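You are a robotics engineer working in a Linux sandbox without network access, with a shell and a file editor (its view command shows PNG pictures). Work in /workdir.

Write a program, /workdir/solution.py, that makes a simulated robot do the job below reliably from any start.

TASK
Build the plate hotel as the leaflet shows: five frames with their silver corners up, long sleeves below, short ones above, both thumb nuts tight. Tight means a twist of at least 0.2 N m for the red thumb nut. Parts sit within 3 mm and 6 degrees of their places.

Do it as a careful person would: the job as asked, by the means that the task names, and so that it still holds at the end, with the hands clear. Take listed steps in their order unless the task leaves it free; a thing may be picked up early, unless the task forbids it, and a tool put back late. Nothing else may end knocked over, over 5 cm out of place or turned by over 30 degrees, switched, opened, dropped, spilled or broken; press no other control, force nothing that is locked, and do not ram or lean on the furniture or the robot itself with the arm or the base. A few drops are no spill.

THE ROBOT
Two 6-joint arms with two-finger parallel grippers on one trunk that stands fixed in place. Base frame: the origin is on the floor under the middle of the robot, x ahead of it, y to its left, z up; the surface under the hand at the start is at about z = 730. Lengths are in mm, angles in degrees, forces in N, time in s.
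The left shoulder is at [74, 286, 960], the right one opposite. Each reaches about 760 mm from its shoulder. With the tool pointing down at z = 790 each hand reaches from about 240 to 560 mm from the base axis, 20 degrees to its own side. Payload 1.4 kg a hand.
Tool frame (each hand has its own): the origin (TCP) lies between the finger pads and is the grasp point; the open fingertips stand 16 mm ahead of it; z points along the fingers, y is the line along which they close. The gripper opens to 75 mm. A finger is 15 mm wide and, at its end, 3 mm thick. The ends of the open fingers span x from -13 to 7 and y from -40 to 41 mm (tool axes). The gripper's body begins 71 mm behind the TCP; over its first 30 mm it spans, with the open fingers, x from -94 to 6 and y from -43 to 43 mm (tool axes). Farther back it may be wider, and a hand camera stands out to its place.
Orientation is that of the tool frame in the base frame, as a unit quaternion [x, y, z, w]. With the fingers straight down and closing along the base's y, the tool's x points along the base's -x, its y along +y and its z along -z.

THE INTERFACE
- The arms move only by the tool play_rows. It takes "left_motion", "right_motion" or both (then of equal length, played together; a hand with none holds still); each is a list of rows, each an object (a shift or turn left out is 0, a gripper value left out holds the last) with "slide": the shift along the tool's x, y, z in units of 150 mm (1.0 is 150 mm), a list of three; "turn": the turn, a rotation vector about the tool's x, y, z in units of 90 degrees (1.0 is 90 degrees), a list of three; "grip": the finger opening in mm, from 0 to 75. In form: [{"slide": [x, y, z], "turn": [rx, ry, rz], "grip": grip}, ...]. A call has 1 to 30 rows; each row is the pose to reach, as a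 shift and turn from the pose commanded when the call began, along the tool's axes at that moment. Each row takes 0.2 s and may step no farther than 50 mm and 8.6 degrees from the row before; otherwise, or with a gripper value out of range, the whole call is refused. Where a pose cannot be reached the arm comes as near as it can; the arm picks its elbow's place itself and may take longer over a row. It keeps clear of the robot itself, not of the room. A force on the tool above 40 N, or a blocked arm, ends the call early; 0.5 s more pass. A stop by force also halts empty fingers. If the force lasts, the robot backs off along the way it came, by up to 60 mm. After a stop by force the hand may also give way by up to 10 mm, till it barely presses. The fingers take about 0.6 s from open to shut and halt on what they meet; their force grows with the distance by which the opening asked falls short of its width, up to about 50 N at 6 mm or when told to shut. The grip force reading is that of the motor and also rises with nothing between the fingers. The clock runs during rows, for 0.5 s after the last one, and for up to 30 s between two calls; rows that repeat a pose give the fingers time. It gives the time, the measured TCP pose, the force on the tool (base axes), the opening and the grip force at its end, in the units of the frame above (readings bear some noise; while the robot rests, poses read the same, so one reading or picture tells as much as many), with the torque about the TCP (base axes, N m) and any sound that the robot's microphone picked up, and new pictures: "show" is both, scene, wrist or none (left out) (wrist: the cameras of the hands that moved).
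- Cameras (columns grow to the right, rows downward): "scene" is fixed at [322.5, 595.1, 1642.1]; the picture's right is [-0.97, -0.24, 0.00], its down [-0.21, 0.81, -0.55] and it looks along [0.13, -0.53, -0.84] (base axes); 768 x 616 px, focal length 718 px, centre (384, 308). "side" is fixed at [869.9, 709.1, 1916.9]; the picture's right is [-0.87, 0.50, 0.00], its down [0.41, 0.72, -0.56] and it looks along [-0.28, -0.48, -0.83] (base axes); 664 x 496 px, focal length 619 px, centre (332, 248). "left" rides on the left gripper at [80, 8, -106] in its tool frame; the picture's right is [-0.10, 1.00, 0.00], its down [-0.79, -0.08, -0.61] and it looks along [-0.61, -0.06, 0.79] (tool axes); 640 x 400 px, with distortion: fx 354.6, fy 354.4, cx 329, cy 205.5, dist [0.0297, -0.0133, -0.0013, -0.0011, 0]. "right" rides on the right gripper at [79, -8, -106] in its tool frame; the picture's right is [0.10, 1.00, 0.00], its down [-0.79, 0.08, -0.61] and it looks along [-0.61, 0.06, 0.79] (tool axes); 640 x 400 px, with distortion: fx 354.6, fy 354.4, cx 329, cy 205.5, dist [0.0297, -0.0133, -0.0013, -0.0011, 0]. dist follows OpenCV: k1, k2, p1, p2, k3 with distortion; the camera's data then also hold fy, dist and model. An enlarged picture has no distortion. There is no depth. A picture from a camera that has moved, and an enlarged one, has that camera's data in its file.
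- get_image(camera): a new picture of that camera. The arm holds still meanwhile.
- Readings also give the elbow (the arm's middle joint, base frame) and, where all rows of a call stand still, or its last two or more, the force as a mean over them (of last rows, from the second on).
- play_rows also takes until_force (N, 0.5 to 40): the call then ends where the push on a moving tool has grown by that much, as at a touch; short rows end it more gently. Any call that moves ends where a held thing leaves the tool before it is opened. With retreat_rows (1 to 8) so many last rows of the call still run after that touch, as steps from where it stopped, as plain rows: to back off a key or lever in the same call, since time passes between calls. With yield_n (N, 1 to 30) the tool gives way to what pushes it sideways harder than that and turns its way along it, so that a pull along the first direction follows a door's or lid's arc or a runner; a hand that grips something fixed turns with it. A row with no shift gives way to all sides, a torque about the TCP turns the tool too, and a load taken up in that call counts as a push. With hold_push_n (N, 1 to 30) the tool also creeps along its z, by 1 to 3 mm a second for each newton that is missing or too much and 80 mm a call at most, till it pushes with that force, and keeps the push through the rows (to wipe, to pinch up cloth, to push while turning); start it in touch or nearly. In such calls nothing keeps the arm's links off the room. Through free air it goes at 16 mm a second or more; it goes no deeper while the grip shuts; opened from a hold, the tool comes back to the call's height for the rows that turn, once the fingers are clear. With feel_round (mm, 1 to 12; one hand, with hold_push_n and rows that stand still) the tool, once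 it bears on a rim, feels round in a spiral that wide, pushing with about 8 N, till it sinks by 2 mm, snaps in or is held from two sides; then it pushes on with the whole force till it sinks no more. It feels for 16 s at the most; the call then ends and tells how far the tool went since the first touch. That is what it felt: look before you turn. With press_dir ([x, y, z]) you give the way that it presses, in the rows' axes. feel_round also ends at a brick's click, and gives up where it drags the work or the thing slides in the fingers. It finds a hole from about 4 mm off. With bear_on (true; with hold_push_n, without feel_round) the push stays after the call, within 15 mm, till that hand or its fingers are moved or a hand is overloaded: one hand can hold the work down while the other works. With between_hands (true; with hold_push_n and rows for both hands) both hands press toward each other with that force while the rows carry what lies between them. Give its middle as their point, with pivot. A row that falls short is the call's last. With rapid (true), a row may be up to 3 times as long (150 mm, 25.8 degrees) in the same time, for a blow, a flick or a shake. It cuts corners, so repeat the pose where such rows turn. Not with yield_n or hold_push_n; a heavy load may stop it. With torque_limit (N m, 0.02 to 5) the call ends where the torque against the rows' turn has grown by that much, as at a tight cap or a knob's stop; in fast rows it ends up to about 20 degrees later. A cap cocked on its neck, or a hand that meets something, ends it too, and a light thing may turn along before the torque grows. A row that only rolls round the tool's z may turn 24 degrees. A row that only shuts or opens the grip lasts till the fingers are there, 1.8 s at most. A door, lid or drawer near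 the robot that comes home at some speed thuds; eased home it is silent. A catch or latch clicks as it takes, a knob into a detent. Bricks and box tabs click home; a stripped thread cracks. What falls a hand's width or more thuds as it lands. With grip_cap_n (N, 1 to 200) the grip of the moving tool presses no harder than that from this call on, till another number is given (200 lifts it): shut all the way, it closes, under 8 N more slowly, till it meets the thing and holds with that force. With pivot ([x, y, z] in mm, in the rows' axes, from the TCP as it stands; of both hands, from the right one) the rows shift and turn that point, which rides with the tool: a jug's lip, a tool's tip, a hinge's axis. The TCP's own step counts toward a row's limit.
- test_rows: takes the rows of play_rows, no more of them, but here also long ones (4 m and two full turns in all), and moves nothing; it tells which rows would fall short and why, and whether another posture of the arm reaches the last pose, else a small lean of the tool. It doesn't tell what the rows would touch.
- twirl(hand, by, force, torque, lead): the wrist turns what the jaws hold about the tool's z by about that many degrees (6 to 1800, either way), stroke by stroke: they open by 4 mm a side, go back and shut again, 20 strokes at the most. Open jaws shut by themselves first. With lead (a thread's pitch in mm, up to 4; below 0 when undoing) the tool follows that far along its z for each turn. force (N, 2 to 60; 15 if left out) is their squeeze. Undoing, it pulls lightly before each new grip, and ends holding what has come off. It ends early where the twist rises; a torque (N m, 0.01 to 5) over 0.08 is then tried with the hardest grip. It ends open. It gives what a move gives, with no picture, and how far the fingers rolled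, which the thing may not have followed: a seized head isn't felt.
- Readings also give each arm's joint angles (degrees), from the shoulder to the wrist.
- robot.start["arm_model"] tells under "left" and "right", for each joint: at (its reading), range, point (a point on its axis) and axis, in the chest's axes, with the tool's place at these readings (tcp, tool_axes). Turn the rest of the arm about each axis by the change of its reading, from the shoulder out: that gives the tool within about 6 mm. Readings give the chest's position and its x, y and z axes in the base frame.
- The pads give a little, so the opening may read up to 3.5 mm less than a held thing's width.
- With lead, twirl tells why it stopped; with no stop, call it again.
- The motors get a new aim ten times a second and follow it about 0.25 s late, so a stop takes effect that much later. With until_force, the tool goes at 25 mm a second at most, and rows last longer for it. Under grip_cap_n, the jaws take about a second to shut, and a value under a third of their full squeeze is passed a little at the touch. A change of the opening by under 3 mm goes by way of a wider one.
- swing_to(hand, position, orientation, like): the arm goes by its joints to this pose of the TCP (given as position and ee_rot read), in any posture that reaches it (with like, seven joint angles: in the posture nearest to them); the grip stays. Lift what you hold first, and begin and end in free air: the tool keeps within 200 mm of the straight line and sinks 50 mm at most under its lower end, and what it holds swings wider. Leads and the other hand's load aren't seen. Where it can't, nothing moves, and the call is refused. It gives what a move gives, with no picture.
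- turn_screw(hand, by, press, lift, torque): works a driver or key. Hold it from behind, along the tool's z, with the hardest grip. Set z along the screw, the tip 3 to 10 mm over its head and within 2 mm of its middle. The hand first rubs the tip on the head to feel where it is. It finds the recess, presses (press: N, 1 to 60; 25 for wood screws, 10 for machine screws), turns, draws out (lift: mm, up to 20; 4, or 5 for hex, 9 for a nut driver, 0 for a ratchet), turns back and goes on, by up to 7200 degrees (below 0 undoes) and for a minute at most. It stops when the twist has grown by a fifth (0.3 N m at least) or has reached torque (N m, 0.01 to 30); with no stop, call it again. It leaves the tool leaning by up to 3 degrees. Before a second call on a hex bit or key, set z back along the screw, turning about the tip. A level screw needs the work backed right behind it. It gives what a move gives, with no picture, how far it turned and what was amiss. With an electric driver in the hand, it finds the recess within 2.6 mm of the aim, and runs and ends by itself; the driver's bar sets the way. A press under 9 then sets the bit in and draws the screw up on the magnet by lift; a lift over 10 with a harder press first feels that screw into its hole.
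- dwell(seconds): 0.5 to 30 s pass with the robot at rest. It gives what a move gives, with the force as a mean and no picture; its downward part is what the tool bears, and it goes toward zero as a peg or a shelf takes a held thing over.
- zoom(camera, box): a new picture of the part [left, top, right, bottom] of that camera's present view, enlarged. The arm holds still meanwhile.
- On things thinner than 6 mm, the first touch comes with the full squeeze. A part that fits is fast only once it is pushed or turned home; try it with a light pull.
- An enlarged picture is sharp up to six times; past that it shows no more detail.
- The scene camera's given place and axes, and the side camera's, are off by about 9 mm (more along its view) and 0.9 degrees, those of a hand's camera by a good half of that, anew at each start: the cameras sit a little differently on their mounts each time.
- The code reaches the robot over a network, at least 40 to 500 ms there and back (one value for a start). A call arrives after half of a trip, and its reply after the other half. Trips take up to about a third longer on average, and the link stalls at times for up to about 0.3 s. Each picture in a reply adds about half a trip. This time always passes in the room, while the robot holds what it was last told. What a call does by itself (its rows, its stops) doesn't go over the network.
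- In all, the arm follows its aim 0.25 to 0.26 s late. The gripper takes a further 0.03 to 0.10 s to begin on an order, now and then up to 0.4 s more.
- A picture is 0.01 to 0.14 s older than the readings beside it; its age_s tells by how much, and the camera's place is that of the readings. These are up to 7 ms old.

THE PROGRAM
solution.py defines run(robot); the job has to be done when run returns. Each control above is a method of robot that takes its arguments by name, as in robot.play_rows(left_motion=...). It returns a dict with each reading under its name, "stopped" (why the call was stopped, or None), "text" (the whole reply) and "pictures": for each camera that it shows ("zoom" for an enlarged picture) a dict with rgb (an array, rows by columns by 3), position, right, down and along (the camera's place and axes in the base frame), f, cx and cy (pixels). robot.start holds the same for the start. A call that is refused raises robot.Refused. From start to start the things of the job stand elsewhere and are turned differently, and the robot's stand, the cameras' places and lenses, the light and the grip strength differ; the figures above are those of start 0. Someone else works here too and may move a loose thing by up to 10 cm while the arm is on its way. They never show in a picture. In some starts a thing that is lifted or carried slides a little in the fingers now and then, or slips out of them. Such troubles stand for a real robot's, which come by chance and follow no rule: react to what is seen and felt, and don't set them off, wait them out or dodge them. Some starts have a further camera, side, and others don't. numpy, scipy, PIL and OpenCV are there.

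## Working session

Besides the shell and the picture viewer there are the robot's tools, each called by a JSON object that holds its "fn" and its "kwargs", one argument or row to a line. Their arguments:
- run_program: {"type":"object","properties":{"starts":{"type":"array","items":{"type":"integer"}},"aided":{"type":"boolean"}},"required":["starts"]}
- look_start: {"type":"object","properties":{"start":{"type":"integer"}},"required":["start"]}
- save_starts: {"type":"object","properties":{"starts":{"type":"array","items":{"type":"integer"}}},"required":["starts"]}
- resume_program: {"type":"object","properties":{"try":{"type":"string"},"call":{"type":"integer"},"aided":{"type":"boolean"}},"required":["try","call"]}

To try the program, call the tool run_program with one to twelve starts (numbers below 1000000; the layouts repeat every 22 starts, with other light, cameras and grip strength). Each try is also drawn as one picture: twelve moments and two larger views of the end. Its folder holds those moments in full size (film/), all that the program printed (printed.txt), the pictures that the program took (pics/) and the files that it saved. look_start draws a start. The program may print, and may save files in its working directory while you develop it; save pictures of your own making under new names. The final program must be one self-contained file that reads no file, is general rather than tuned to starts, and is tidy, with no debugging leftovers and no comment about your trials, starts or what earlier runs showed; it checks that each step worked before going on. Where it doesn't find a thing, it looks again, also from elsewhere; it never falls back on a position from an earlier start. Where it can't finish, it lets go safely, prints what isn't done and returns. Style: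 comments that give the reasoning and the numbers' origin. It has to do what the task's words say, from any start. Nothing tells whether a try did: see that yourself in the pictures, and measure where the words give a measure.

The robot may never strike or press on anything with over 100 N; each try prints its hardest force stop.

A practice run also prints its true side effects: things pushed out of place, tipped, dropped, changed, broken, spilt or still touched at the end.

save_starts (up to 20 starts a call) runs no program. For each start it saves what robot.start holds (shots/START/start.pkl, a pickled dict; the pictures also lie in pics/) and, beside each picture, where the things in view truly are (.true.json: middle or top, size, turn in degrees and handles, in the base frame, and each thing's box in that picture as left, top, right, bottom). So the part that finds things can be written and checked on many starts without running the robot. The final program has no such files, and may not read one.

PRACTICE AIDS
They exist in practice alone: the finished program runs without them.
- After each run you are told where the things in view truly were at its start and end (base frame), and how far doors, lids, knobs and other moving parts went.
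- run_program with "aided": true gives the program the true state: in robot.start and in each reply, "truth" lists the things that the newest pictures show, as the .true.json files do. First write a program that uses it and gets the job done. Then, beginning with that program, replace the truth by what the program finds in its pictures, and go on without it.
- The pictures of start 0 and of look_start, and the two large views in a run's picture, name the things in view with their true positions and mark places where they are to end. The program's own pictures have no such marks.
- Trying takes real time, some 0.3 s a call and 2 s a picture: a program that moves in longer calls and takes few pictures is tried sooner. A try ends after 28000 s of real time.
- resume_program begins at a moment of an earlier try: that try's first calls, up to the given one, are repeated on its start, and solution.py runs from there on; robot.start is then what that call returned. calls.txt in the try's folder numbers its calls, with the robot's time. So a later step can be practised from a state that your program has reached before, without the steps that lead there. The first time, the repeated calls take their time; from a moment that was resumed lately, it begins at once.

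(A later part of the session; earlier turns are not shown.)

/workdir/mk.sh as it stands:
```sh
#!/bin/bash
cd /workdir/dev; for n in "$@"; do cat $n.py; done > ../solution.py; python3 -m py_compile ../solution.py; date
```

```bash
cd /workdir; grep -v "trim\|sink short\|station" runs/019_start19/say.txt | awk '$1>288 && $1<362' | cut -c1-170;  grep -v "trim\|sink short\|station" runs/019_start9/say.txt | awk '($1>44 && $1<95) || ($1>508 && $1<560) || $1>1138' | cut -c1-170; for s in 2 9 19; do grep "sunk" runs/019_start$s/say.txt | awk '{printf "%s ", $3}'; echo; grep "confirm" runs/019_start$s/say.txt | sed 's/.*confirm//; s/|.*//; s/ba[^ ]*//' | tr -d '\n'; echo; grep "sure" runs/019_start$s/say.txt | awk '{printf "%s%s/%s ", substr($3,1,1),$5,$7}'; echo; done
```

```text
 293.3     pic 68 right  fi0.99/1.00 |base [-0.77  0.96  0.13  0.08]
 301.0   shut 46.1 59.7
 304.6     pic 69 right  fr0.86/0.63 |base [-0.77  0.96  0.13  0.08] |frame [-0.03 -0.05  0.87  0.32]
 308.2   TEXT 01], [-0.0002, 1.0, 0.0002], [0.0001, -0.0002, 1.0]] | heard: thud | stopped in row 9 (right hand): the held thing left the tool; the commanded pose is now 
 308.2 MISHAP a move was stopped: stopped in row 9 (right hand): the held thing left the tool; the commanded pose is now the measured one
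 314.5     pic 70 scene  
 314.5 take frame right [ 554.68 -295.59  730.  ] cost 6.79 tilt 40.0 width 47
 320.1     pic 71 right  fi0.98/1.00 |base [-0.95  0.89  0.13  0.13]
 327.4   shut 46.1 60.0
 331.5 MISHAP a move was stopped: stopped in row 5 (right hand): the held thing left the tool; the commanded pose is now the measured one
 337.6     pic 72 scene  
 337.6 take frame right [ 559.37 -298.86  730.  ] cost 6.94 tilt 40.0 width 47
 343.1     pic 73 right  fi0.98/1.00 |base [-1.01  0.9   0.13  0.15]
 352.0   shut 46.2 59.4
 355.8     pic 74 right  fr0.87/0.63 |base [-1.01  0.9   0.13  0.15] |frame [-0.71  0.82  0.95  0.38]
  44.4     pic 13 scene  
  44.4     pic 14 right  fi0.98/1.00 |base [ 7.29 -7.26  0.06 -1.16]
  44.4     pic 15 left  fi0.98/1.00 |base [ 7.96 -8.43  0.06 -1.25]
  44.4     pic 16 side  
  44.4     pic 17 scene  
  44.4 fetch to [460. 160. 730.] 39.61
  44.4 take long right [558.69 -71.56 729.48] cost 2.81 tilt 38.0 width 18.0
  55.1     pic 18 right  fi0.98/1.00 nu!0.00/0.23 |base [ 7.85 -9.12  0.08 -1.29]
  63.0   shut 16.7 56.9
  66.7     pic 19 right  lo0.80/0.59 |base [ 7.86 -9.1   0.08 -1.29] |long [  7.44 -11.36  -0.01   0.09]
  75.3 MISHAP a move was stopped: stopped in row 6 (right hand): the held thing left the tool; the commanded pose is now the measured one
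  82.5     pic 20 scene  
  82.5 take frame right [ 406.62 -228.88  729.99] cost 6.68 tilt 34.0 width 47
  89.0     pic 21 right  fi1.00/1.00 nu!0.55/1.00 |base [ 7.67 -9.06  0.08 -1.33]
 508.5     pic 111 left confirm sh0.84/0.84 |base [  6.78 -10.2    0.16  -1.45]
 508.5     pic 112 scene  
 508.5 take short left [236.7 100.1 730.2] cost 5.79 tilt 38.0 width 18.0
 517.3     pic 113 left  fi0.68/1.00 |base [  7.2  -10.2    0.16  -1.37]
 526.5   shut 23.2 56.9
 526.5 MISHAP the fingers missed the short sleeve
 533.4     pic 114 scene  
 533.4 take short left [236.14  99.3  730.59] cost 5.8 tilt 38.0 width 18.0
 539.8     pic 115 left  fi0.66/1.00 sh!0.21/1.00 |base [ 7.15 -8.87  0.17 -1.4 ]
 539.8 MISHAP the short sleeve is not where it was
 546.2     pic 116 scene  
 546.2 take short left [223.45 108.34 740.29] cost 17.26 tilt 20.0 width 18.0
 551.0     pic 117 left  fi0.99/1.00 |base [ 7.12 -8.8   0.16 -1.39]
1139.0     pic 195 scene  
1139.0 take nut left [ 312.66 -207.45  729.94] cost 2.25 tilt 38.0 width 27.2
1144.8     pic 196 left  fi1.00/1.00 |base [ 7.22 -9.01  0.16 -1.64]
1154.3   shut 26.0 57.0
1158.0     pic 197 left  nu0.88/0.65 |base [ 7.22 -9.01  0.16 -1.64] |nut [ 2.96 -8.53  2.81 -0.34]
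1161.8   TEXT , 0.0], [-0.0001, 1.0, 0.0001], [0.0, -0.0001, 1.0]] | heard: thud | stopped in row 12 (left hand): the held thing left the tool; the commanded pose is now 
1161.8 MISHAP a move was stopped: stopped in row 12 (left hand): the held thing left the tool; the commanded pose is now the measured one
1161.8 END cpu 69.38
3.09 15.17 10.23 12.46 13.49 10.74 13.9 2.5 20.39 13.3 11.47 3.11 8.49 13.02 10.86 21.48 5.25 4.3 
  fr0.78/0.88   lo0.64/0.88   lo0.93/0.88   fr0.90/0.90  lo0.95/0.88  lo0.97/0.88  fr0.95/0.90  sh0.92/0.84  sh0.94/0.84  fr0.93/0.89  sh1.00/0.84  sh1.00/0.84  fr0.73/0.96 
T3.0/6.41 T1.29/1.75 T1.33/6.96 T1.03/3.61 T1.2/5.81 T0.2/1.2 T0.68/3.38 T1.98/4.36 T1.7/2.85 T1.45/0.94 T0.75/7.37 T0.62/0.0 T0.93/6.78 T0.74/0.77 T0.66/5.81 T0.62/1.33 T0.88/4.74 T0.34/2.48 T0.59/3.79 T2.68/4.83 T0.79/3.0 T0.58/6.08 T0.62/0.0 T0.47/2.43 T0.55/1.86 F1.8/9.0 F1.25/1.52 T0.18/3.42 T0.55/1.59 awas/stopped 
8.81 13.07 9.7 12.11 12.64 9.92 12.4 11.41 0.59 12.4 1.42 12.52 12.5 13.28 10.54 3.41 
  fr0.96/0.94   lo0.96/0.78   lo0.91/0.86   fr0.79/0.78   lo0.67/0.86  lo0.98/0.86   fr0.77/0.93  sh0.84/0.84  sh0.94/0.84  fr0.91/0.93  sh0.92/0.84  sh0.90/0.84  fr0.59/0.96 
awas/stopped T1.28/5.84 T1.18/2.38 T0.92/5.91 T0.59/1.74 T0.62/2.4 F3.12/7.3 T1.32/1.87 T1.07/0.94 T1.62/6.07 T0.6/0.69 T0.52/3.98 T1.26/5.32 T1.57/1.07 T1.63/0.9 T0.53/3.45 T0.64/6.19 T0.73/2.71 T0.67/5.21 T0.27/0.0 T0.92/4.21 T1.35/7.5 T1.2/2.54 T0.45/1.71 T2.24/6.53 T1.3/4.92 F2.0/5.48 F1.12/1.04 T0.72/3.71 awas/stopped ,[-0.0001,/0.0001], awas/stopped 
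10.32 10.19 11.81 9.46 10.69 12.08 0.55 -0.93 -3.28 0.59 -1.77 11.75 10.64 11.09 -4.07 -0.83 -0.57 -2.02 
  fr0.75/0.90   lo!0.48/0.88   lo0.95/0.78   lo0.97/0.86   fr0.93/0.90  lo0.95/0.88  lo0.97/0.86  fr0.80/0.81  sh0.88/0.86  sh0.98/0.83 
T4.44/7.88 T0.83/6.01 T0.66/0.0 T2.31/3.64 T0.22/4.41 T2.44/6.49 T0.76/5.1 T0.54/0.0 01.0,/[0.0001, awas/stopped awas/stopped T2.73/3.54 T1.02/3.92 T1.09/2.12 T1.9/3.78 T0.43/3.13 T3.1/6.29 T1.85/4.01 T2.49/6.58 T2.53/11.23 T2.53/4.97 T3.41/9.56 T5.93/3.73 T6.66/2.45 T2.64/7.64 T4.94/4.64 T4.16/6.59 T3.94/5.49 T3.34/4.99 T8.27/8.88 T3.65/11.95 T5.51/4.25 T3.66/5.21 T1.59/4.83 T0.65/4.21 T0.36/4.17 T3.98/6.5 T4.49/5.19 T2.99/3.82 F3.62/9.45 T2.32/6.87 T2.06/1.53 T5.0/6.31 T3.33/9.59 F2.89/3.43 T2.31/7.52 T2.48/4.13 T1.66/1.6 
```

```bash
cd /workdir; cat all.sh; wc -l dev/m*.py dev/dbg.py solution.py
```

```text
#!/bin/bash
cd /workdir; ./mk.sh m1 m2 m3 m5 m6 m4 m7 dbg
   132 dev/m1.py
    76 dev/m2.py
    63 dev/m2x.py
   552 dev/m3.py
   160 dev/m4.py
   148 dev/m5.py
    25 dev/m5a.py
   438 dev/m6.py
   374 dev/m7.py
    14 dev/mont.py
    49 dev/dbg.py
  1929 solution.py
  3960 total
```

```bash
cd /workdir; cat dev/m1.py dev/m2.py
```

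```text
from functools import lru_cache
from itertools import product

import cv2
import numpy as np
from scipy.spatial.transform import Rotation

DEG = np.pi / 180
UP = np.array([0., 0., 1.])
TABLE = 730.


# ---------------------------------------------------------------- poses

def rot(v):
    return cv2.Rodrigues(np.asarray(v, float))[0]


def about(axis, angle):
    """Rotation matrices about a coordinate axis, for any array of angles."""
    c, s = np.cos(angle), np.sin(angle)
    R = np.zeros(np.shape(angle) + (3, 3))
    i, j = (axis + 1) % 3, (axis + 2) % 3
    R[..., axis, axis] = 1
    R[..., i, i] = R[..., j, j] = c
    R[..., j, i], R[..., i, j] = s, -s
    return R


def pose(p=(0, 0, 0), R=np.eye(3)):
    p = np.asarray(p, float)
    T = np.zeros(np.broadcast_shapes(p.shape[:-1], R.shape[:-2]) + (4, 4))
    T[..., :3, :3], T[..., :3, 3], T[..., 3, 3] = R, p, 1
    return T


def flat(x, y, yaw=0., z=TABLE):
    return pose([x, y, z], about(2, yaw))


def inv(T):
    R = np.swapaxes(T[..., :3, :3], -1, -2)
    return pose(-(R @ T[..., :3, 3:])[..., 0], R)


def apply(T, X):
    return np.asarray(X, float) @ T[:3, :3].T + T[:3, 3]


def twist(x):
    return pose(x[:3], rot(x[3:]))


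def untwist(T):
    return np.r_[T[:3, 3], Rotation.from_matrix(T[:3, :3]).as_rotvec()]


def shifted(T, d):
    return pose(d) @ T


def yaw_of(T):
    return np.arctan2(T[1, 0], T[0, 0])


def wrap(a, period=2 * np.pi):
    return (a + period / 2) % period - period / 2


def norm(v):
    return np.linalg.norm(v, axis=-1)


def blend(A, B, n):
    """n poses on the straight way from A (left out) to B."""
    d = untwist(inv(A) @ B)
    return np.array([A @ twist(d * k / n) for k in range(1, n + 1)])


def tool(p, azimuth, tilt, roll=0.):
    """Tool pose at p that points `tilt` off straight down, toward `azimuth`."""
    return pose(p, about(2, azimuth) @ about(1, -tilt) @ np.diag([-1., 1, -1]) @ about(2, roll))


# ---------------------------------------------------------------- arms

# Link lengths as robot.start["arm_model"] gives them.  The joints are counted alike on both
# arms here, from the posture with the upper arm upright and forearm and hand level.
SIGN = {'left': 1, 'right': -1}
SHOULDER, UPPER, FOREARM, WRIST, HAND = 20., 264., np.array([245.1, 0, 60.1]), 74., np.array([44., 0, 166.4])
LINK_TO_TOOL = np.array([[0, 0, 1], [0, 1, 0], [-1, 0, 0.]])
LOW, HIGH = np.array([-140, -88, -88, -88, -88, -118]) * DEG, np.array([140, 118, 85, 88, 88, 118]) * DEG


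def root(side):
    return np.array([60., 300. * SIGN[side], 960.])


def chain(side, q):
    """Tool pose, and the place and axis of each joint, for any array of joint angles."""
    R0 = about(2, q[..., 0])
    R1 = R0 @ about(1, q[..., 1])
    R2 = R1 @ about(1, q[..., 2])
    R3 = R2 @ about(1, q[..., 3])
    R = R3 @ about(2, -q[..., 4]) @ about(0, q[..., 5]) @ LINK_TO_TOOL
    shoulder = root(side) + SHOULDER * R0[..., 0]
    elbow = shoulder + UPPER * R1[..., 2]
    knuckle = elbow + R2 @ FOREARM
    wrist = knuckle + WRIST * R3[..., 0]
    places = np.stack([0 * wrist + root(side), shoulder, elbow, knuckle, wrist, wrist], -2)
    axes = np.stack([R0[..., 2], R0[..., 1], R0[..., 1], R0[..., 1], -R3[..., 2], R[..., 2]], -2)
    return pose(wrist + R @ HAND, R), places, axes


def fk(side, q):
    return chain(side, q)[0]


def ik(side, T):
    """Joint angles for any array of tool poses, and the room (mm) left at full stretch."""
    w = T[..., :3, 3] - T[..., :3, :3] @ HAND - root(side)
    q0 = np.arctan2(w[..., 1], w[..., 0])
    M = about(2, -q0) @ T[..., :3, :3] @ LINK_TO_TOOL.T
    pitch = np.arctan2(-M[..., 2, 0], M[..., 0, 0])
    r = np.hypot(w[..., 0], w[..., 1]) - SHOULDER - WRIST * np.cos(pitch)
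    z = w[..., 2] + WRIST * np.sin(pitch)
    d, fore = np.hypot(r, z), norm(FOREARM)
    q1 = np.arctan2(r, z) - np.arccos(np.clip((d * d + UPPER ** 2 - fore ** 2) / (2 * d * UPPER), -1, 1))
    q2 = np.arccos(np.clip((d * d - UPPER ** 2 - fore ** 2) / (2 * UPPER * fore), -1, 1))
    q2 = q2 - np.arctan2(FOREARM[0], FOREARM[2])
    q = [q0, q1, q2, pitch - q1 - q2, -np.arcsin(np.clip(M[..., 1, 0], -1, 1)), np.arctan2(-M[..., 1, 2], M[..., 1, 1])]
    return np.stack(q, -1), UPPER + fore - d


# The joints act like springs behind dry friction.  A load bends each by torque / STIFFNESS (N m per rad);
# it rests short of its command by FRICTION, and by what the share GEAR_LOSS of its torque would bend it.
STIFFNESS = np.array([80., 80., 80., 10., 10., 10.])
FRICTION, GEAR_LOSS = np.repeat([.27, .57], 3) * DEG, np.repeat([.155, .06], 3)
# The link trails its motor by this play.
LASH = np.array([.16, .03, .03, .03, .04, .04]) * DEG


# A load is a force (N, in the room's axes) on a point of the tool.
NO_LOAD, GRAVITY = (np.zeros(3), np.zeros(3)), -9.81 * UP


class Arm:
    """One arm's readings and command.  Knowing the command lets each joint be led past its friction."""

    def __init__(self, side, reply):
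        self.side, self.way, self.moved, self.load = side, np.zeros(6), np.zeros(6, bool), NO_LOAD
        self.read(reply)
        self.command, self.astray = self.q, True

    def read(self, reply):
        side = self.side
        self.read_pose = pose(reply[side + '_position'], Rotation.from_quat(reply[side + '_ee_rot']).as_matrix())
        self.q, self.opening = ik(side, self.read_pose)[0], reply[side + '_opening']

    def torques(self, q, own=True):
        """The torque on each joint (N m), from the load and from rough masses of the links."""
        T, places, axes = chain(self.side, q)
        forces = [(self.load[0], apply(T, self.load[1]), 6)]
        if own:
            forces += [(m * GRAVITY, places[i:i + 2].mean(0), i + 1) for i, m in ((1, 1.2), (2, 1.), (3, .45), (4, .4))]
            forces += [(.65 * GRAVITY, apply(T, [-40, 0, -85]), 6)]
        return sum((np.cross(p - places, F) * axes).sum(1) * (np.arange(6) < n) for F, p, n in forces) / 1000

    def lead(self, q):
        """The command, less q, at which no joint is pulled either way."""
        return -self.torques(q, own=False) / STIFFNESS

    def friction(self, q):
        return FRICTION + GEAR_LOSS * abs(self.torques(q)) / STIFFNESS

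    def lag(self):
        return self.command - self.q - self.lead(self.q)

    def strain(self):
        """How much farther than by friction the joints that have just moved stay behind."""
        return (self.lag() - self.way * self.friction(self.q)) * self.moved

    def commands(self, path):
        """Commands that take the joints along a path; a joint that needn't move keeps its own."""
        at, out = self.q, []
        self.moved = np.zeros(6, bool)
        for q in path:
            go = abs(q - at) > np.where(np.sign(q - at) == self.way, .03, .2) * DEG
            self.way, at, self.moved = np.where(go, np.sign(q - at), self.way), np.where(go, q, at), self.moved | go
            out.append(at + self.lead(q) + np.where(self.moved, self.way * self.friction(q), self.lag()))
        return out


def rows_for(side, start, commands, grip):
    first = inv(fk(side, start))
    rows = [untwist(first @ fk(side, c)) for c in commands]
    return [dict(slide=(d[:3] / 150).tolist(), turn=(d[3:] / (90 * DEG)).tolist(), **grip) for d in rows]


def subdivided(tracks, starts):
    """Add commands to tracks of equal length till no row steps farther than allowed."""
    out = {side: [starts[side]] for side in tracks}
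    for step in zip(*tracks.values()):
        gaps = [untwist(inv(fk(side, out[side][-1])) @ fk(side, c)) for side, c in zip(tracks, step)]
        n = int(max(max(norm(d[:3]) / 47, norm(d[3:]) / (8.2 * DEG)) for d in gaps)) + 1
        for side, c in zip(tracks, step):
            out[side] += list(np.linspace(out[side][-1], c, n + 1)[1:])
    return {side: track[1:] for side, track in out.items()}
```

```bash
cd /workdir; cat dev/m4.py
```

```text
# ---------------------------------------------------------------- moving and looking

def paced(side, path, stride):
    """Rows along a path of joint angles: one for each stride in mm, shorter ones at both ends."""
    fine = np.concatenate([np.linspace(a, b, 12, endpoint=False) for a, b in zip(path, path[1:])] + [path[-1:]])
    change = np.diff(fk(side, fine), axis=0)
    # A turn of the hand or of a joint counts as the way of a point 250 mm off its axis.
    turn = np.maximum(norm(norm(change[:, :3, :3])) / np.sqrt(2), abs(np.diff(fine, axis=0)).max(1))
    way = np.r_[0, np.cumsum(np.maximum(norm(change[:, :3, 3]), 250 * turn))]
    shares = np.r_[.6, np.ones(int(way[-1] / stride)), .45, .15]
    return np.stack([np.interp(way[-1] * np.cumsum(shares) / shares.sum(), way, q) for q in fine.T], -1)


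class Rig:
    """The robot with what is believed of it: moves to true poses and takes pictures."""

    def __init__(self, robot):
        self.robot, self.reply = robot, robot.start
        self.arms = {side: Arm(side, robot.start) for side in SIGN}
        self.world = Planner(self.arms)
        self.views = {name: View(name, picture) for name, picture in robot.start['pictures'].items()}
        for side, arm in self.arms.items():
            self.world.mounts[side] = inv(arm.read_pose) @ self.views[side].given

    def note(self, reply):
        self.reply = reply
        for arm in self.arms.values():
            arm.read(reply)

    def take_charge(self, side):
        """Swing to where the hand is: that is the one move after which its command is known for certain."""
        arm = self.arms[side]
        q = np.clip(arm.q, LOW, HIGH)
        T = fk(side, q)
        self.note(self.robot.swing_to(hand=side, position=T[:3, 3].tolist(), like=self.reply[side + '_joint angles'],
                                      orientation=Rotation.from_matrix(T[:3, :3]).as_quat().tolist()))
        arm.command, arm.way, arm.astray = q, np.zeros(6), False

    def send(self, tracks, grip=None, **options):
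        """Play tracks of joint commands, of equal length; grip is an opening for all hands that take part."""
        tracks = {side: np.clip(track, LOW, HIGH) for side, track in tracks.items()}
        tracks = subdivided(tracks, {side: self.arms[side].command for side in tracks})
        grip = {} if grip is None else {'grip': float(grip)}
        for i in range(0, max(map(len, tracks.values())), 30):
            rows = {s + '_motion': rows_for(s, self.arms[s].command, t[i:i + 30], grip) for s, t in tracks.items()}
            self.note(self.robot.play_rows(**rows, **options))
            for side, track in tracks.items():
                self.arms[side].command = track[i:i + 30][-1]
                if self.reply['stopped']:
                    self.arms[side].command, self.arms[side].astray = self.arms[side].q, True
            log(self)  # DEV
            if self.reply['stopped']:
                raise Mishap('a move was stopped: %s' % self.reply['stopped'])

    def follow(self, paths, grip=None, free=True, **options):
        """Lead arms along paths of true joint angles.  In free air they have to arrive."""
        tracks = {}
        for side, path in paths.items():
            tracks[side] = self.arms[side].commands([q - self.world.slack(side, q) for q in np.r_[path, path[-1:]]])
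        self.send(tracks, grip, **options)
        for side in paths if free else ():
            arm = self.arms[side]
            if abs(arm.strain()).max() > 4 * DEG:
                arm.astray = True
                say('held up', arm.strain() / DEG)  # DEV
                raise Mishap('the %s arm is held up' % side)

    def go(self, side, T, stride=30., **options):
        """Move a hand along the straight line to a pose."""
        q, room = ik(side, blend(self.world.where(side), T, 6))
        if room.min() < 0:
            raise Mishap('the %s hand cannot reach so far' % side)
        self.follow({side: paced(side, np.r_[[self.world.joints(side)], q], stride)}, **options)

    def together(self, poses, stride, **options):
        """Move both hands in step through equally many poses."""
        paths = {side: np.r_[[self.world.joints(side)], ik(side, T)[0]] for side, T in poses.items()}
        rows = max(len(paced(side, path, stride)) for side, path in paths.items())
        t = np.interp(np.arange(1, rows + 1), [0, rows - 1, rows], [0, 1 - .3 / rows, 1])
        self.follow({side: np.stack([np.interp(t, np.linspace(0, 1, len(q)), q) for q in path.T], -1)
                     for side, path in paths.items()}, **options)

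    def travel(self, side, q, **options):
        """Move an arm to a posture, round all that is in the way."""
        if abs(q - self.world.joints(side)).max() > 2 * DEG or options:
            self.follow({side: paced(side, self.world.route(side, q), 36.)}, **options)

    def grip(self, sides, opening, **options):
        self.send({side: [self.arms[side].command] for side in sides}, opening, **options)

    def nudge(self, side, step):
        """Turn some joints a little.  The others get a command in the middle of their friction, and so stay."""
        arm, way, rows = self.arms[side], np.sign(step), 1 + int(abs(step).max() / (.35 * DEG))
        first = arm.q + arm.lead(arm.q) + way * (arm.friction(arm.q) + 2 * LASH * (way != arm.way))
        arm.way, arm.moved = np.where(way != 0, way, arm.way), way != 0
        self.send({side: [first + step * (k + 1) / rows for k in range(rows)]})

    def trim(self, side, goal, points, tolerance, tries, weights=(1, 1, .4)):
        """Bring points of the tool to where they lie at the goal pose; gives what is left, in mm.

        Each joint that moves errs by about 0.15 degrees, so the fewest and lightest joints do it."""
        arm, owed = self.arms[side], np.zeros(6)
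        for attempt in range(tries + 1):
            T = self.world.where(side)
            here = apply(T, points)
            miss = (apply(goal, points) - here) * weights
            turn = T[:3, :3] @ untwist(inv(T) @ goal)[3:]
            say('   trim', (miss / weights).ravel(), turn / DEG)  # DEV
            if norm(miss).max() < tolerance or attempt == tries:
                return norm(miss).max()
            places, axes = chain(side, arm.q)[1:]
            A = np.concatenate([(np.cross(axes, p - places) * weights).T for p in here] + [30 * axes.T])
            b, options = np.r_[miss.ravel(), 30 * turn], []
            for used in np.array(list(np.ndindex((2,) * 6)))[1:]:
                step = used * np.linalg.solve((A * used).T @ (A * used) + 15 ** 2 * np.eye(6), (A * used).T @ b)
                risk = norm(A.T) * used * np.where(np.sign(step) == arm.way, .14, .2) * DEG
                options.append((norm(A @ step - b) ** 2 + risk @ risk, step))
            # A joint that stuck gets the last step on top.
            step, before = min(options, key=lambda o: o[0])[1], arm.q
            step = step + owed * (owed * step > 0)
            self.nudge(side, step)
            owed = step * (abs(arm.q - before) < .3 * abs(step))

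    def sink(self, side, depth):
        """Lower a hand by its shoulder alone: at the height of the rod tips that is straight down.

        What is missing then is added twice more, which presses with some 3 N each time."""
        arm, height = self.arms[side], lambda: apply(self.world.where(side), PAD)[2]
        places, axes = chain(side, arm.q)[1:]
        down = np.eye(6)[1] / -np.cross(axes[1], self.world.where(side)[:3, 3] - places[1])[2]
        goal = height() - depth
        self.nudge(side, depth * down)
        for _ in range(2):
            say('   sink short', height() - goal, arm.lag() / DEG)  # DEV
            if height() > goal + 3:
                self.send({side: arm.command + np.outer([.3, .6, 1], min(height() - goal, 9) * down)})

    def view_of(self, camera, picture):
        view = View(camera, picture)
        if camera in SIGN:
            # A hand camera's data tell the arm's pose more finely, and more lately, than the readings.
            self.arms[camera].q = ik(camera, view.given @ inv(self.world.mounts[camera]))[0]
        return view

    def look(self, camera):
        reply = self.robot.get_image(camera=camera)
        TRUTH[:] = reply.get('truth') or []  # DEV
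        return self.view_of(camera, reply['pictures'][camera])

    def zoom(self, camera, points, margin):
        """Enlarge the part of a camera's view that shows these points of the room, with a margin in mm."""
        view = self.views[camera]
        X = apply(inv(self.world.where(view)), points)
        uv, pad = view.px(X), margin * view.f[0] / max(X[:, 2].min(), 50)
        half = np.clip(((np.ptp(uv, axis=0) / 2 + pad) / view.size).max(), 1 / 12, .5) * view.size
        middle = np.clip((uv.min(0) + uv.max(0)) / 2, half, view.size - half)
        box = [int(v) for v in np.r_[middle - half, middle + half]]
        return self.view_of(camera, self.robot.zoom(camera=camera, box=box)['pictures']['zoom'])
```

```bash
cd /workdir; cat dev/m7.py
```

```text
# ---------------------------------------------------------------- the job

# The leaflet's order, from the base up.
ORDER = ['frame', 'long', 'long'] * 2 + ['frame', 'short', 'short'] * 2 + ['frame', 'nut', 'nut']
NAMES = {'base': 'base', 'frame': 'frame', 'long': 'long sleeve', 'short': 'short sleeve', 'nut': 'thumb nut'}
# In kg, from how far the arms sag under them.
MASS = {'frame': .25, 'long': .02, 'short': .01, 'nut': .01}
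# The force in N with which each hand has to pull for the base to slide, from how far the arms lag.
DRAG = 4.5
# Pad place, azimuth and tilt for the left hand: out of the other's way, and places to look over the table from.
PARKED = (310, 310, 1010), 0, 8
LOOKOUTS = [((400, 250, 900), 10, 5), ((420, 200, 1010), -35, 10), ((380, 330, 860), 25, 15), ((280, 170, 980), -60, -5),
            ((500, 300, 960), 0, 15), ((300, 380, 930), 50, -10)]


class Job(Rig):
    def __init__(self, robot):
        super().__init__(robot)
        self.tight, self.taken_from = set(), None

    # -- looking

    def survey(self, camera):
        view = self.look(camera)
        if camera in SIGN and self.world.held(camera) is None:
            self.world.see_fingers(view)
        seen = self.world.survey(view)
        show(self, view)  # DEV
        return seen

    def posture(self, side, place):
        (x, y, z), azimuth, tilt = place
        return ik(side, tool([x, y * SIGN[side], z], azimuth * SIGN[side] * DEG, tilt * DEG))[0]

    def park(self, *sides):
        for side in sides:
            self.travel(side, self.posture(side, PARKED))

    def tour(self, places):
        """Look over the table with both hands, and from above while they are out of the way."""
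        for side in SIGN:
            for q in (self.posture(side, place) for place in places):
                if self.world.clearance(balls(side, q[None], 75), arm=OTHER[side])[0] > 25:
                    self.travel(side, q, grip=75)
                    self.survey(side)
            self.park(side)
        for camera in self.views:
            self.survey(camera)

    def get_ready(self):
        """Find the parts.  Seeing the same ones from several postures also shows how each arm's readings err."""
        world = self.world
        for side in SIGN:
            world.see_fingers(self.views[side])
        for camera in sorted(self.views, key=lambda name: name in SIGN):
            world.survey(self.views[camera])
            show(self, self.views[camera])  # DEV
        for side in SIGN:
            self.take_charge(side)
        self.park(*SIGN)
        self.tour(LOOKOUTS[:4])

    # -- taking and setting down

    def take(self, hold):
        """Pick a part up, and measure how it sits in the hand."""
        world, part, side, grasp = self.world, hold.part, hold.side, hold.grasp
        say('take', part.kind, side, hold.stance[:3, 3], 'cost', hold.cost, 'tilt', np.arccos(-(hold.stance @ grasp.coming)[2, 2]) / DEG, 'width', grasp.width)  # DEV
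        self.park(OTHER[side])
        self.travel(side, ik(side, shifted(hold.stance @ grasp.coming, HOVER * UP))[0], grip=grasp.opening)
        world.loosen(part, 3, .3, 3, .3)
        if part not in self.survey(side):
            world.forget(part)
            raise Mishap('the %s is not where it was' % NAMES[part.kind])
        stance = min(world.stances(part, side), key=lambda T: norm(norm((T - hold.stance)[:3, :3])))
        if norm(stance[:3, 3] - hold.stance[:3, 3]) > 12 or abs(stance - hold.stance)[:3, :3].max() > .2:
            raise Mishap('the %s has been moved' % NAMES[part.kind])
        T = stance @ grasp.coming
        self.go(side, shifted(T, 9 * UP), 20)
        self.go(side, T, 5)
        self.trim(side, T, [PAD], 1.2, 2, (1, .6, 1))
        self.grip([side], 0)
        say('  shut', self.arms[side].opening, self.reply[side + '_gripper_force'])  # DEV
        if not self.grips(side, grasp.width):
            raise Mishap('the fingers missed the %s' % NAMES[part.kind])
        # The fingers centre the part between them; along their pads it stays where it stood.
        off = (apply(inv(world.where(side)), apply(T, PAD)) - PAD) * [1, 0, 1]
        world.put(part, world.where(side) @ pose(off) @ inv(grasp.held), self.unsure(part, 1), side)
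        self.arms[side].load, self.taken_from = (MASS[part.kind] * GRAVITY, part.rest[:3, 3]), stance
        self.go(side, shifted(world.where(side), 15 * UP), 8)
        self.go(side, shifted(T, HOVER * UP), 20)
        self.check_hold(side, grasp.width)

    @staticmethod
    def unsure(part, times):
        """Doubt about a held part's pose.  A frame is held by one end, so a small turn moves its middle."""
        return np.array([2.5, 2.5, 1.5, 2] if part.kind == 'frame' else [1.2, 1.2, 2, 2]) * times

    def grips(self, side, width):
        """The pads give by up to 3.5 mm."""
        return -4.5 < self.arms[side].opening - width < 2

    def check_hold(self, side, width):
        """Look at a held part.  It may have slid, so the search is wider than the doubt about it."""
        world, part = self.world, self.world.held(side)
        view = self.look(side)
        world.loosen(part, *self.unsure(part, .5))
        if self.grips(side, width) and not world.see(view, part).taken:
            world.loosen(part, *self.unsure(part, 3))
            if not world.see(view, part).taken:
                show(self, view)  # DEV
                raise Mishap('the %s is not seen in the hand' % NAMES[part.kind])
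        show(self, view)  # DEV
        if not self.grips(side, width):
            raise Mishap('the %s has slipped out' % NAMES[part.kind])
        return view

    def placing(self, side, T):
        """The tool pose that has the held part at T."""
        return T @ inv(self.world.where(self.world.held(side))) @ self.world.where(side)

    def let_go(self, side, opening, T, doubt, holder=None):
        part = self.world.held(side)
        self.arms[side].load = NO_LOAD
        self.grip([side], opening)
        self.world.put(part, T, doubt, holder)

    def set_down(self, side, T, opening):
        self.travel(side, ik(side, self.placing(side, shifted(T, HOVER * UP)))[0])
        self.go(side, self.placing(side, shifted(T, 7 * UP)), 18)
        self.go(side, self.placing(side, shifted(T, -1.5 * UP)), 3, free=False)
        self.let_go(side, opening, T, (4, .3, 4, .3))
        self.go(side, shifted(self.world.where(side), HOVER * UP), 18)
        self.survey(side)

    def fetch(self, part, sides, keep):
        """Put a part where it is out of the way and easy to take; what hinders that goes first."""
        world = self.world
        for _ in range(3):
            holds = world.fetching(part)
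            if not holds or not holds[0].blockers:
                break
            part, sides, keep = holds[0].blockers[0], SIGN, keep + [(Cloud(holds[0].cloud), np.eye(4))]
        tried = set()
        for hold in holds:
            if not hold.blockers and (hold.side, hold.grasp) not in tried and len(tried) < 8:
                tried.add((hold.side, hold.grasp))
                T = world.spot(hold, sides, keep)
                if T is not None:
                    say('fetch to', T[:3, 3], yaw_of(T) / DEG)  # DEV
                    self.take(hold)
                    return self.set_down(hold.side, T, hold.grasp.opening)
        raise Mishap('a %s cannot be fetched' % NAMES[part.kind])

    def drag(self, way, hauls):
        """Slide the base to its working place by its rods.  At over 2 kg it is too heavy to lift at full reach."""
        world, base = self.world, self.world.base()
        say('drag', way[0, :3, 3], yaw_of(way[0]) / DEG, way[-1, :3, 3], yaw_of(way[-1]) / DEG, [(h.pad, round(h.tilt / DEG), round(h.aside / DEG)) for h in hauls])  # DEV
        for haul in hauls:
            self.travel(haul.side, ik(haul.side, haul.poses(way[0], 45))[0], grip=40)
            world.loosen(base, 2, 0, 1)
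            self.survey(haul.side)
        now = world.where(world.base())
        if abs(now - way[0])[:3, 3].max() > 8 or abs(wrap(yaw_of(now) - yaw_of(way[0]))) > .1:
            raise Mishap('the base has been moved')
        self.together({haul.side: haul.poses(now[None]) for haul in hauls}, 12)
        self.grip(SIGN, 0, grip_cap_n=30)
        say('  shut', [a.opening for a in self.arms.values()])  # DEV
        if not all(self.grips(side, 2 * ROD_RADIUS) for side in SIGN):
            raise Mishap('the fingers missed a rod')
        # The arms are soft, so each is led by the force that its rod takes, and each leg starts from where they got to.
        for goal in way[[2, 4, 6, 8, 8]]:
            turn = wrap(yaw_of(goal) - yaw_of(now))
            moves = [((goal - now) @ haul.pad)[:3] for haul in hauls]
            if norm(moves).max() > 7:
                for haul, move in zip(hauls, moves):
                    self.arms[haul.side].load = -DRAG * move / norm(moves).max(), PAD
                self.together({haul.side: haul.poses(sweep(now, goal, turn)[1:]) for haul in hauls}, 9, free=False)
                a, b = (apply(world.where(haul.side), PALM) for haul in sorted(hauls, key=lambda haul: haul.pad[0]))
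                now = flat(*(a + b)[:2] / 2, np.arctan2(*(b - a)[1::-1]))
                world.put(base, now, (5, .1, 3, .05))
                say('  dragged', (goal - now)[:3, 3], wrap(yaw_of(goal) - yaw_of(now)) / DEG, a, b)  # DEV
        for arm in self.arms.values():
            arm.load = NO_LOAD
        self.together({haul.side: haul.poses(now[None]) for haul in hauls}, 9, free=False)
        self.grip(SIGN, 40, grip_cap_n=200)
        self.together({haul.side: haul.poses(now[None], 45) for haul in hauls}, 15)
        for side in SIGN:
            self.survey(side)

    # -- threading

    def measure_at_rod(self, side, width, points):
        """Measure the held part against the rods, from its own hand and, across that, from the other."""
        world, part, base, other = self.world, self.world.held(side), self.world.base(), OTHER[side]
        served = SIGN if part.kind == 'frame' else [side]
        world.loosen(base, .7, 0, .3)
        view = self.check_hold(side, width)
        world.see(view, base)
        world.see_rod(view, base, world.end(side), max(world.top(side), ROD_TOP - 70))
        show(self, view, 'rod')  # DEV
        view = self.look(other)
        world.see(view, base)
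        world.see(view, part)
        show(self, view, 'obs')  # DEV
        view = self.zoom(other, points, 15)
        fits = [world.see(view, part)] + [
            world.see_rod(view, base, world.end(s), max(world.top(s), ROD_TOP - 70)) for s in served]
        show(self, view, 'zoom')  # DEV
        return all(fit.taken for fit in fits)

    def thread(self, side, grasp):
        """Put the held part on its rod, or a frame on both, and follow it down as far as the hand can."""
        world, part, other = self.world, self.world.held(side), OTHER[side]
        kind, holes = part.kind, np.array([(SPAN, 0, 0), (-SPAN, 0, 0)] if part.kind == 'frame' else [(0., 0, 0)])
        held = lambda: inv(world.where(part)) @ world.where(side)
        cost, azimuth = world.threading(kind, side, held(), grasp.width)
        if cost == np.inf:
            raise Mishap('the %s sits badly in the hand' % NAMES[kind])
        at = lambda foot: world.seat(kind, side, foot, azimuth) @ held()
        tips = apply(world.seat(kind, side, ROD_TOP, azimuth), holes)
        points = np.concatenate([tips + h * UP for h in (-30, -10, 8)] + [
            apply(world.seat(kind, side, ROD_TOP + 6, azimuth), part.shape.skin[::len(part.shape.skin) // 8])])
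        self.travel(side, ik(side, at(ROD_TOP + 24))[0])
        self.travel(other, world.viewpoint(other, points, ik(side, at(ROD_TOP + 6))[0]), grip=75)
        for attempt in range(4):
            self.go(side, at(ROD_TOP + 7), 8)
            for _ in range(3):
                sure = self.measure_at_rod(side, grasp.width, points)
                before = apply(world.where(part), holes)
                left = self.trim(side, at(ROD_TOP + 6), apply(inv(held()), holes), .7, 4)
                say('  sure', sure, 'left', left, 'moved', norm(apply(world.where(part), holes) - before).max())  # DEV
                if left < 1.3 and norm(apply(world.where(part), holes) - before).max() < 5:
                    break
            # A part that has missed stops on the rod's tip.  A nut drops only 5 mm before its thread bites.
            self.sink(side, apply(world.where(part), holes)[:, 2].max() - TABLE - ROD_TOP + (7 if kind == 'nut' else 11))
            sunk = TABLE + ROD_TOP - apply(world.where(part), holes)[:, 2].max()
            say('  sunk', sunk, self.arms[side].lag() / DEG)  # DEV
            if sunk > (3 if kind == 'nut' else 5.5):
                break
            self.go(side, shifted(world.where(side), 12 * UP), 8, free=False)
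        else:
            raise Mishap('the %s does not go on its rod' % NAMES[kind])
        if kind == 'nut':
            return self.screw(side, held(), azimuth)
        opening, top, grip = grasp.width + 14, world.top(side), held()
        foot = world.depth(side, grip, kind, azimuth, opening)
        self.go(side, at(foot), 12, free=False)
        say('  down to', foot, 'seat', top, world.where(part)[2, 3] - TABLE, self.arms[side].strain() / DEG)  # DEV
        self.let_go(side, opening, world.seat(kind, side, top, azimuth), (.4, .3, .2, .3), world.base())
        self.go(side, world.seat(kind, side, ROD_TOP + 12, azimuth) @ grip, 20, free=False)
        self.confirm(part, side)

    def confirm(self, part, side):
        """See that a part has reached its seat."""
        world = self.world
        points = apply(world.where(part), part.shape.skin[::len(part.shape.skin) // 8])
        for camera in (OTHER[side], side):
            self.travel(camera, world.viewpoint(camera, points, world.joints(OTHER[camera])), grip=75)
            world.loosen(world.base(), 1, 0, .5)
            view = self.look(camera)
            world.see(view, world.base())
            fit = world.see(view, part, .55)
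            show(self, view, 'confirm')  # DEV
            if fit.taken:
                return
        say('NOT CONFIRMED')  # DEV

    def screw(self, side, held, azimuth):
        """Turn a nut down stroke by stroke."""
        world, arm = self.world, self.arms[side]
        first, last = world.stroke(side, held)
        foot, top = ROD_TOP - 5., world.top(side)

        def turn(a, b, foot, **options):
            azimuths = np.linspace(a, b, int(abs(b - a) / (7.5 * DEG)) + 2)[1:]
            self.follow({side: ik(side, world.seat('nut', side, foot, azimuths) @ held)[0]}, **options)

        self.park(OTHER[side])
        self.grip([side], 0, grip_cap_n=20)
        turn(azimuth, last, foot - 3, free=False)
        self.let_go(side, 42, world.seat('nut', side, foot), (.3, 1, 0, .3), world.base())
        turned = azimuth - last
        while turned < 7 * 2 * np.pi:
            foot = max(ROD_TOP - 5 - 1.25 * turned / (2 * np.pi), top)
            turn(last, first, foot)
            self.grip([side], 0)
            turn(first, last, foot - 1, free=False)
            turned += first - last
            say('  turned', turned / DEG, arm.opening, self.reply[side + '_gripper_force'], arm.strain() / DEG, untwist(inv(world.seat('nut', side, foot, last)) @ world.where(side) @ inv(held)) / np.repeat([1, DEG], 3), self.reply[side + '_wrist_torque'])  # DEV
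            self.grip([side], 42)
        turn(last, azimuth, foot, grip_cap_n=200)
        self.go(side, shifted(world.where(side), 30 * UP), 15)
        self.tight.add(side)

    # -- the whole

    def step(self):
        """Do the next thing: make room, move the base, fetch a part nearer, or fit one."""
        world = self.world
        self.survey('scene')
        kind = ORDER[len(world.stack())]
        if not world.loose(kind):
            self.tour(LOOKOUTS)
            if not world.loose(kind):
                raise Mishap('no %s is to be found' % NAMES[kind])
        way, hauls, chores = world.station()
        keep = [(YARD, T) for T in (way[::2] if hauls else way[:1])]
        if chores:
            return self.fetch(chores[0], SIGN, keep)
        if hauls:
            return self.drag(way, hauls)
        sides = [side for side in SIGN if world.top(side) <= world.top(OTHER[side])]
        best = {(part, side): world.best_hold(part, side) for part in world.loose(kind) for side in SIGN}
        # Of parts that come in pairs, each arm takes first what the other could not use.
        worth = lambda part, side: (min(best[part, side][0], 200) + norm(world.middle(part) - root(side)) / 50
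                                    - (kind != 'frame') * min(best[part, OTHER[side]][0], 200) / 3)
        part, side = min(((part, side) for part in world.loose(kind) for side in sides), key=lambda pair: worth(*pair))
        hold = best[part, side][1]
        if hold is None:
            return self.fetch(part, [side], keep)
        if hold.blockers:
            return self.fetch(hold.blockers[0], SIGN, keep + [(Cloud(hold.cloud), np.eye(4))])
        self.take(hold)
        self.thread(side, hold.grasp)

    def recover(self):
        """Get both hands free and empty: a part that is still held goes back to where it was taken."""
        world = self.world
        for side, arm in self.arms.items():
            part = world.held(side)
            if part is not None and arm.opening < 9:
                world.forget(part)
                part = None
            if part is None:
                arm.load = NO_LOAD
            if part is None and arm.opening < 50:
                self.grip([side], arm.opening + 25, grip_cap_n=200)
            if arm.astray:
                self.take_charge(side)
        for side, arm in self.arms.items():
            part, T = world.held(side), world.where(side)
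            if part is not None:
                low = TABLE + ROD_TOP + 15 - apply(world.where(part), part.shape.skin)[:, 2].min()
                if low > 0 and gap(spread(part.shape.skin, world.where(part)[None]), TOWER, world.where(world.base()))[0] < 1:
                    self.go(side, shifted(T, low * UP), 12, free=False)
                self.set_down(side, self.taken_from, arm.opening + 18)
        self.park(*SIGN)

    def build(self):
        self.get_ready()
        mishaps = 0
        while len(self.tight) < 2:
            try:
                self.step()
            except Mishap as mishap:
                print('At %.0f s: %s.' % (self.reply['t'], mishap))
                say('MISHAP', mishap)  # DEV
                mishaps += 1
                if mishaps > 4: raise SystemExit  # DEV
                self.recover()
        self.park(*SIGN)


def run(robot):
    job = Job(robot)
    try:  # DEV
        job.build()
    except SystemExit:  # DEV
        pass  # DEV
    finally:  # DEV
        finish(job)  # DEV
```

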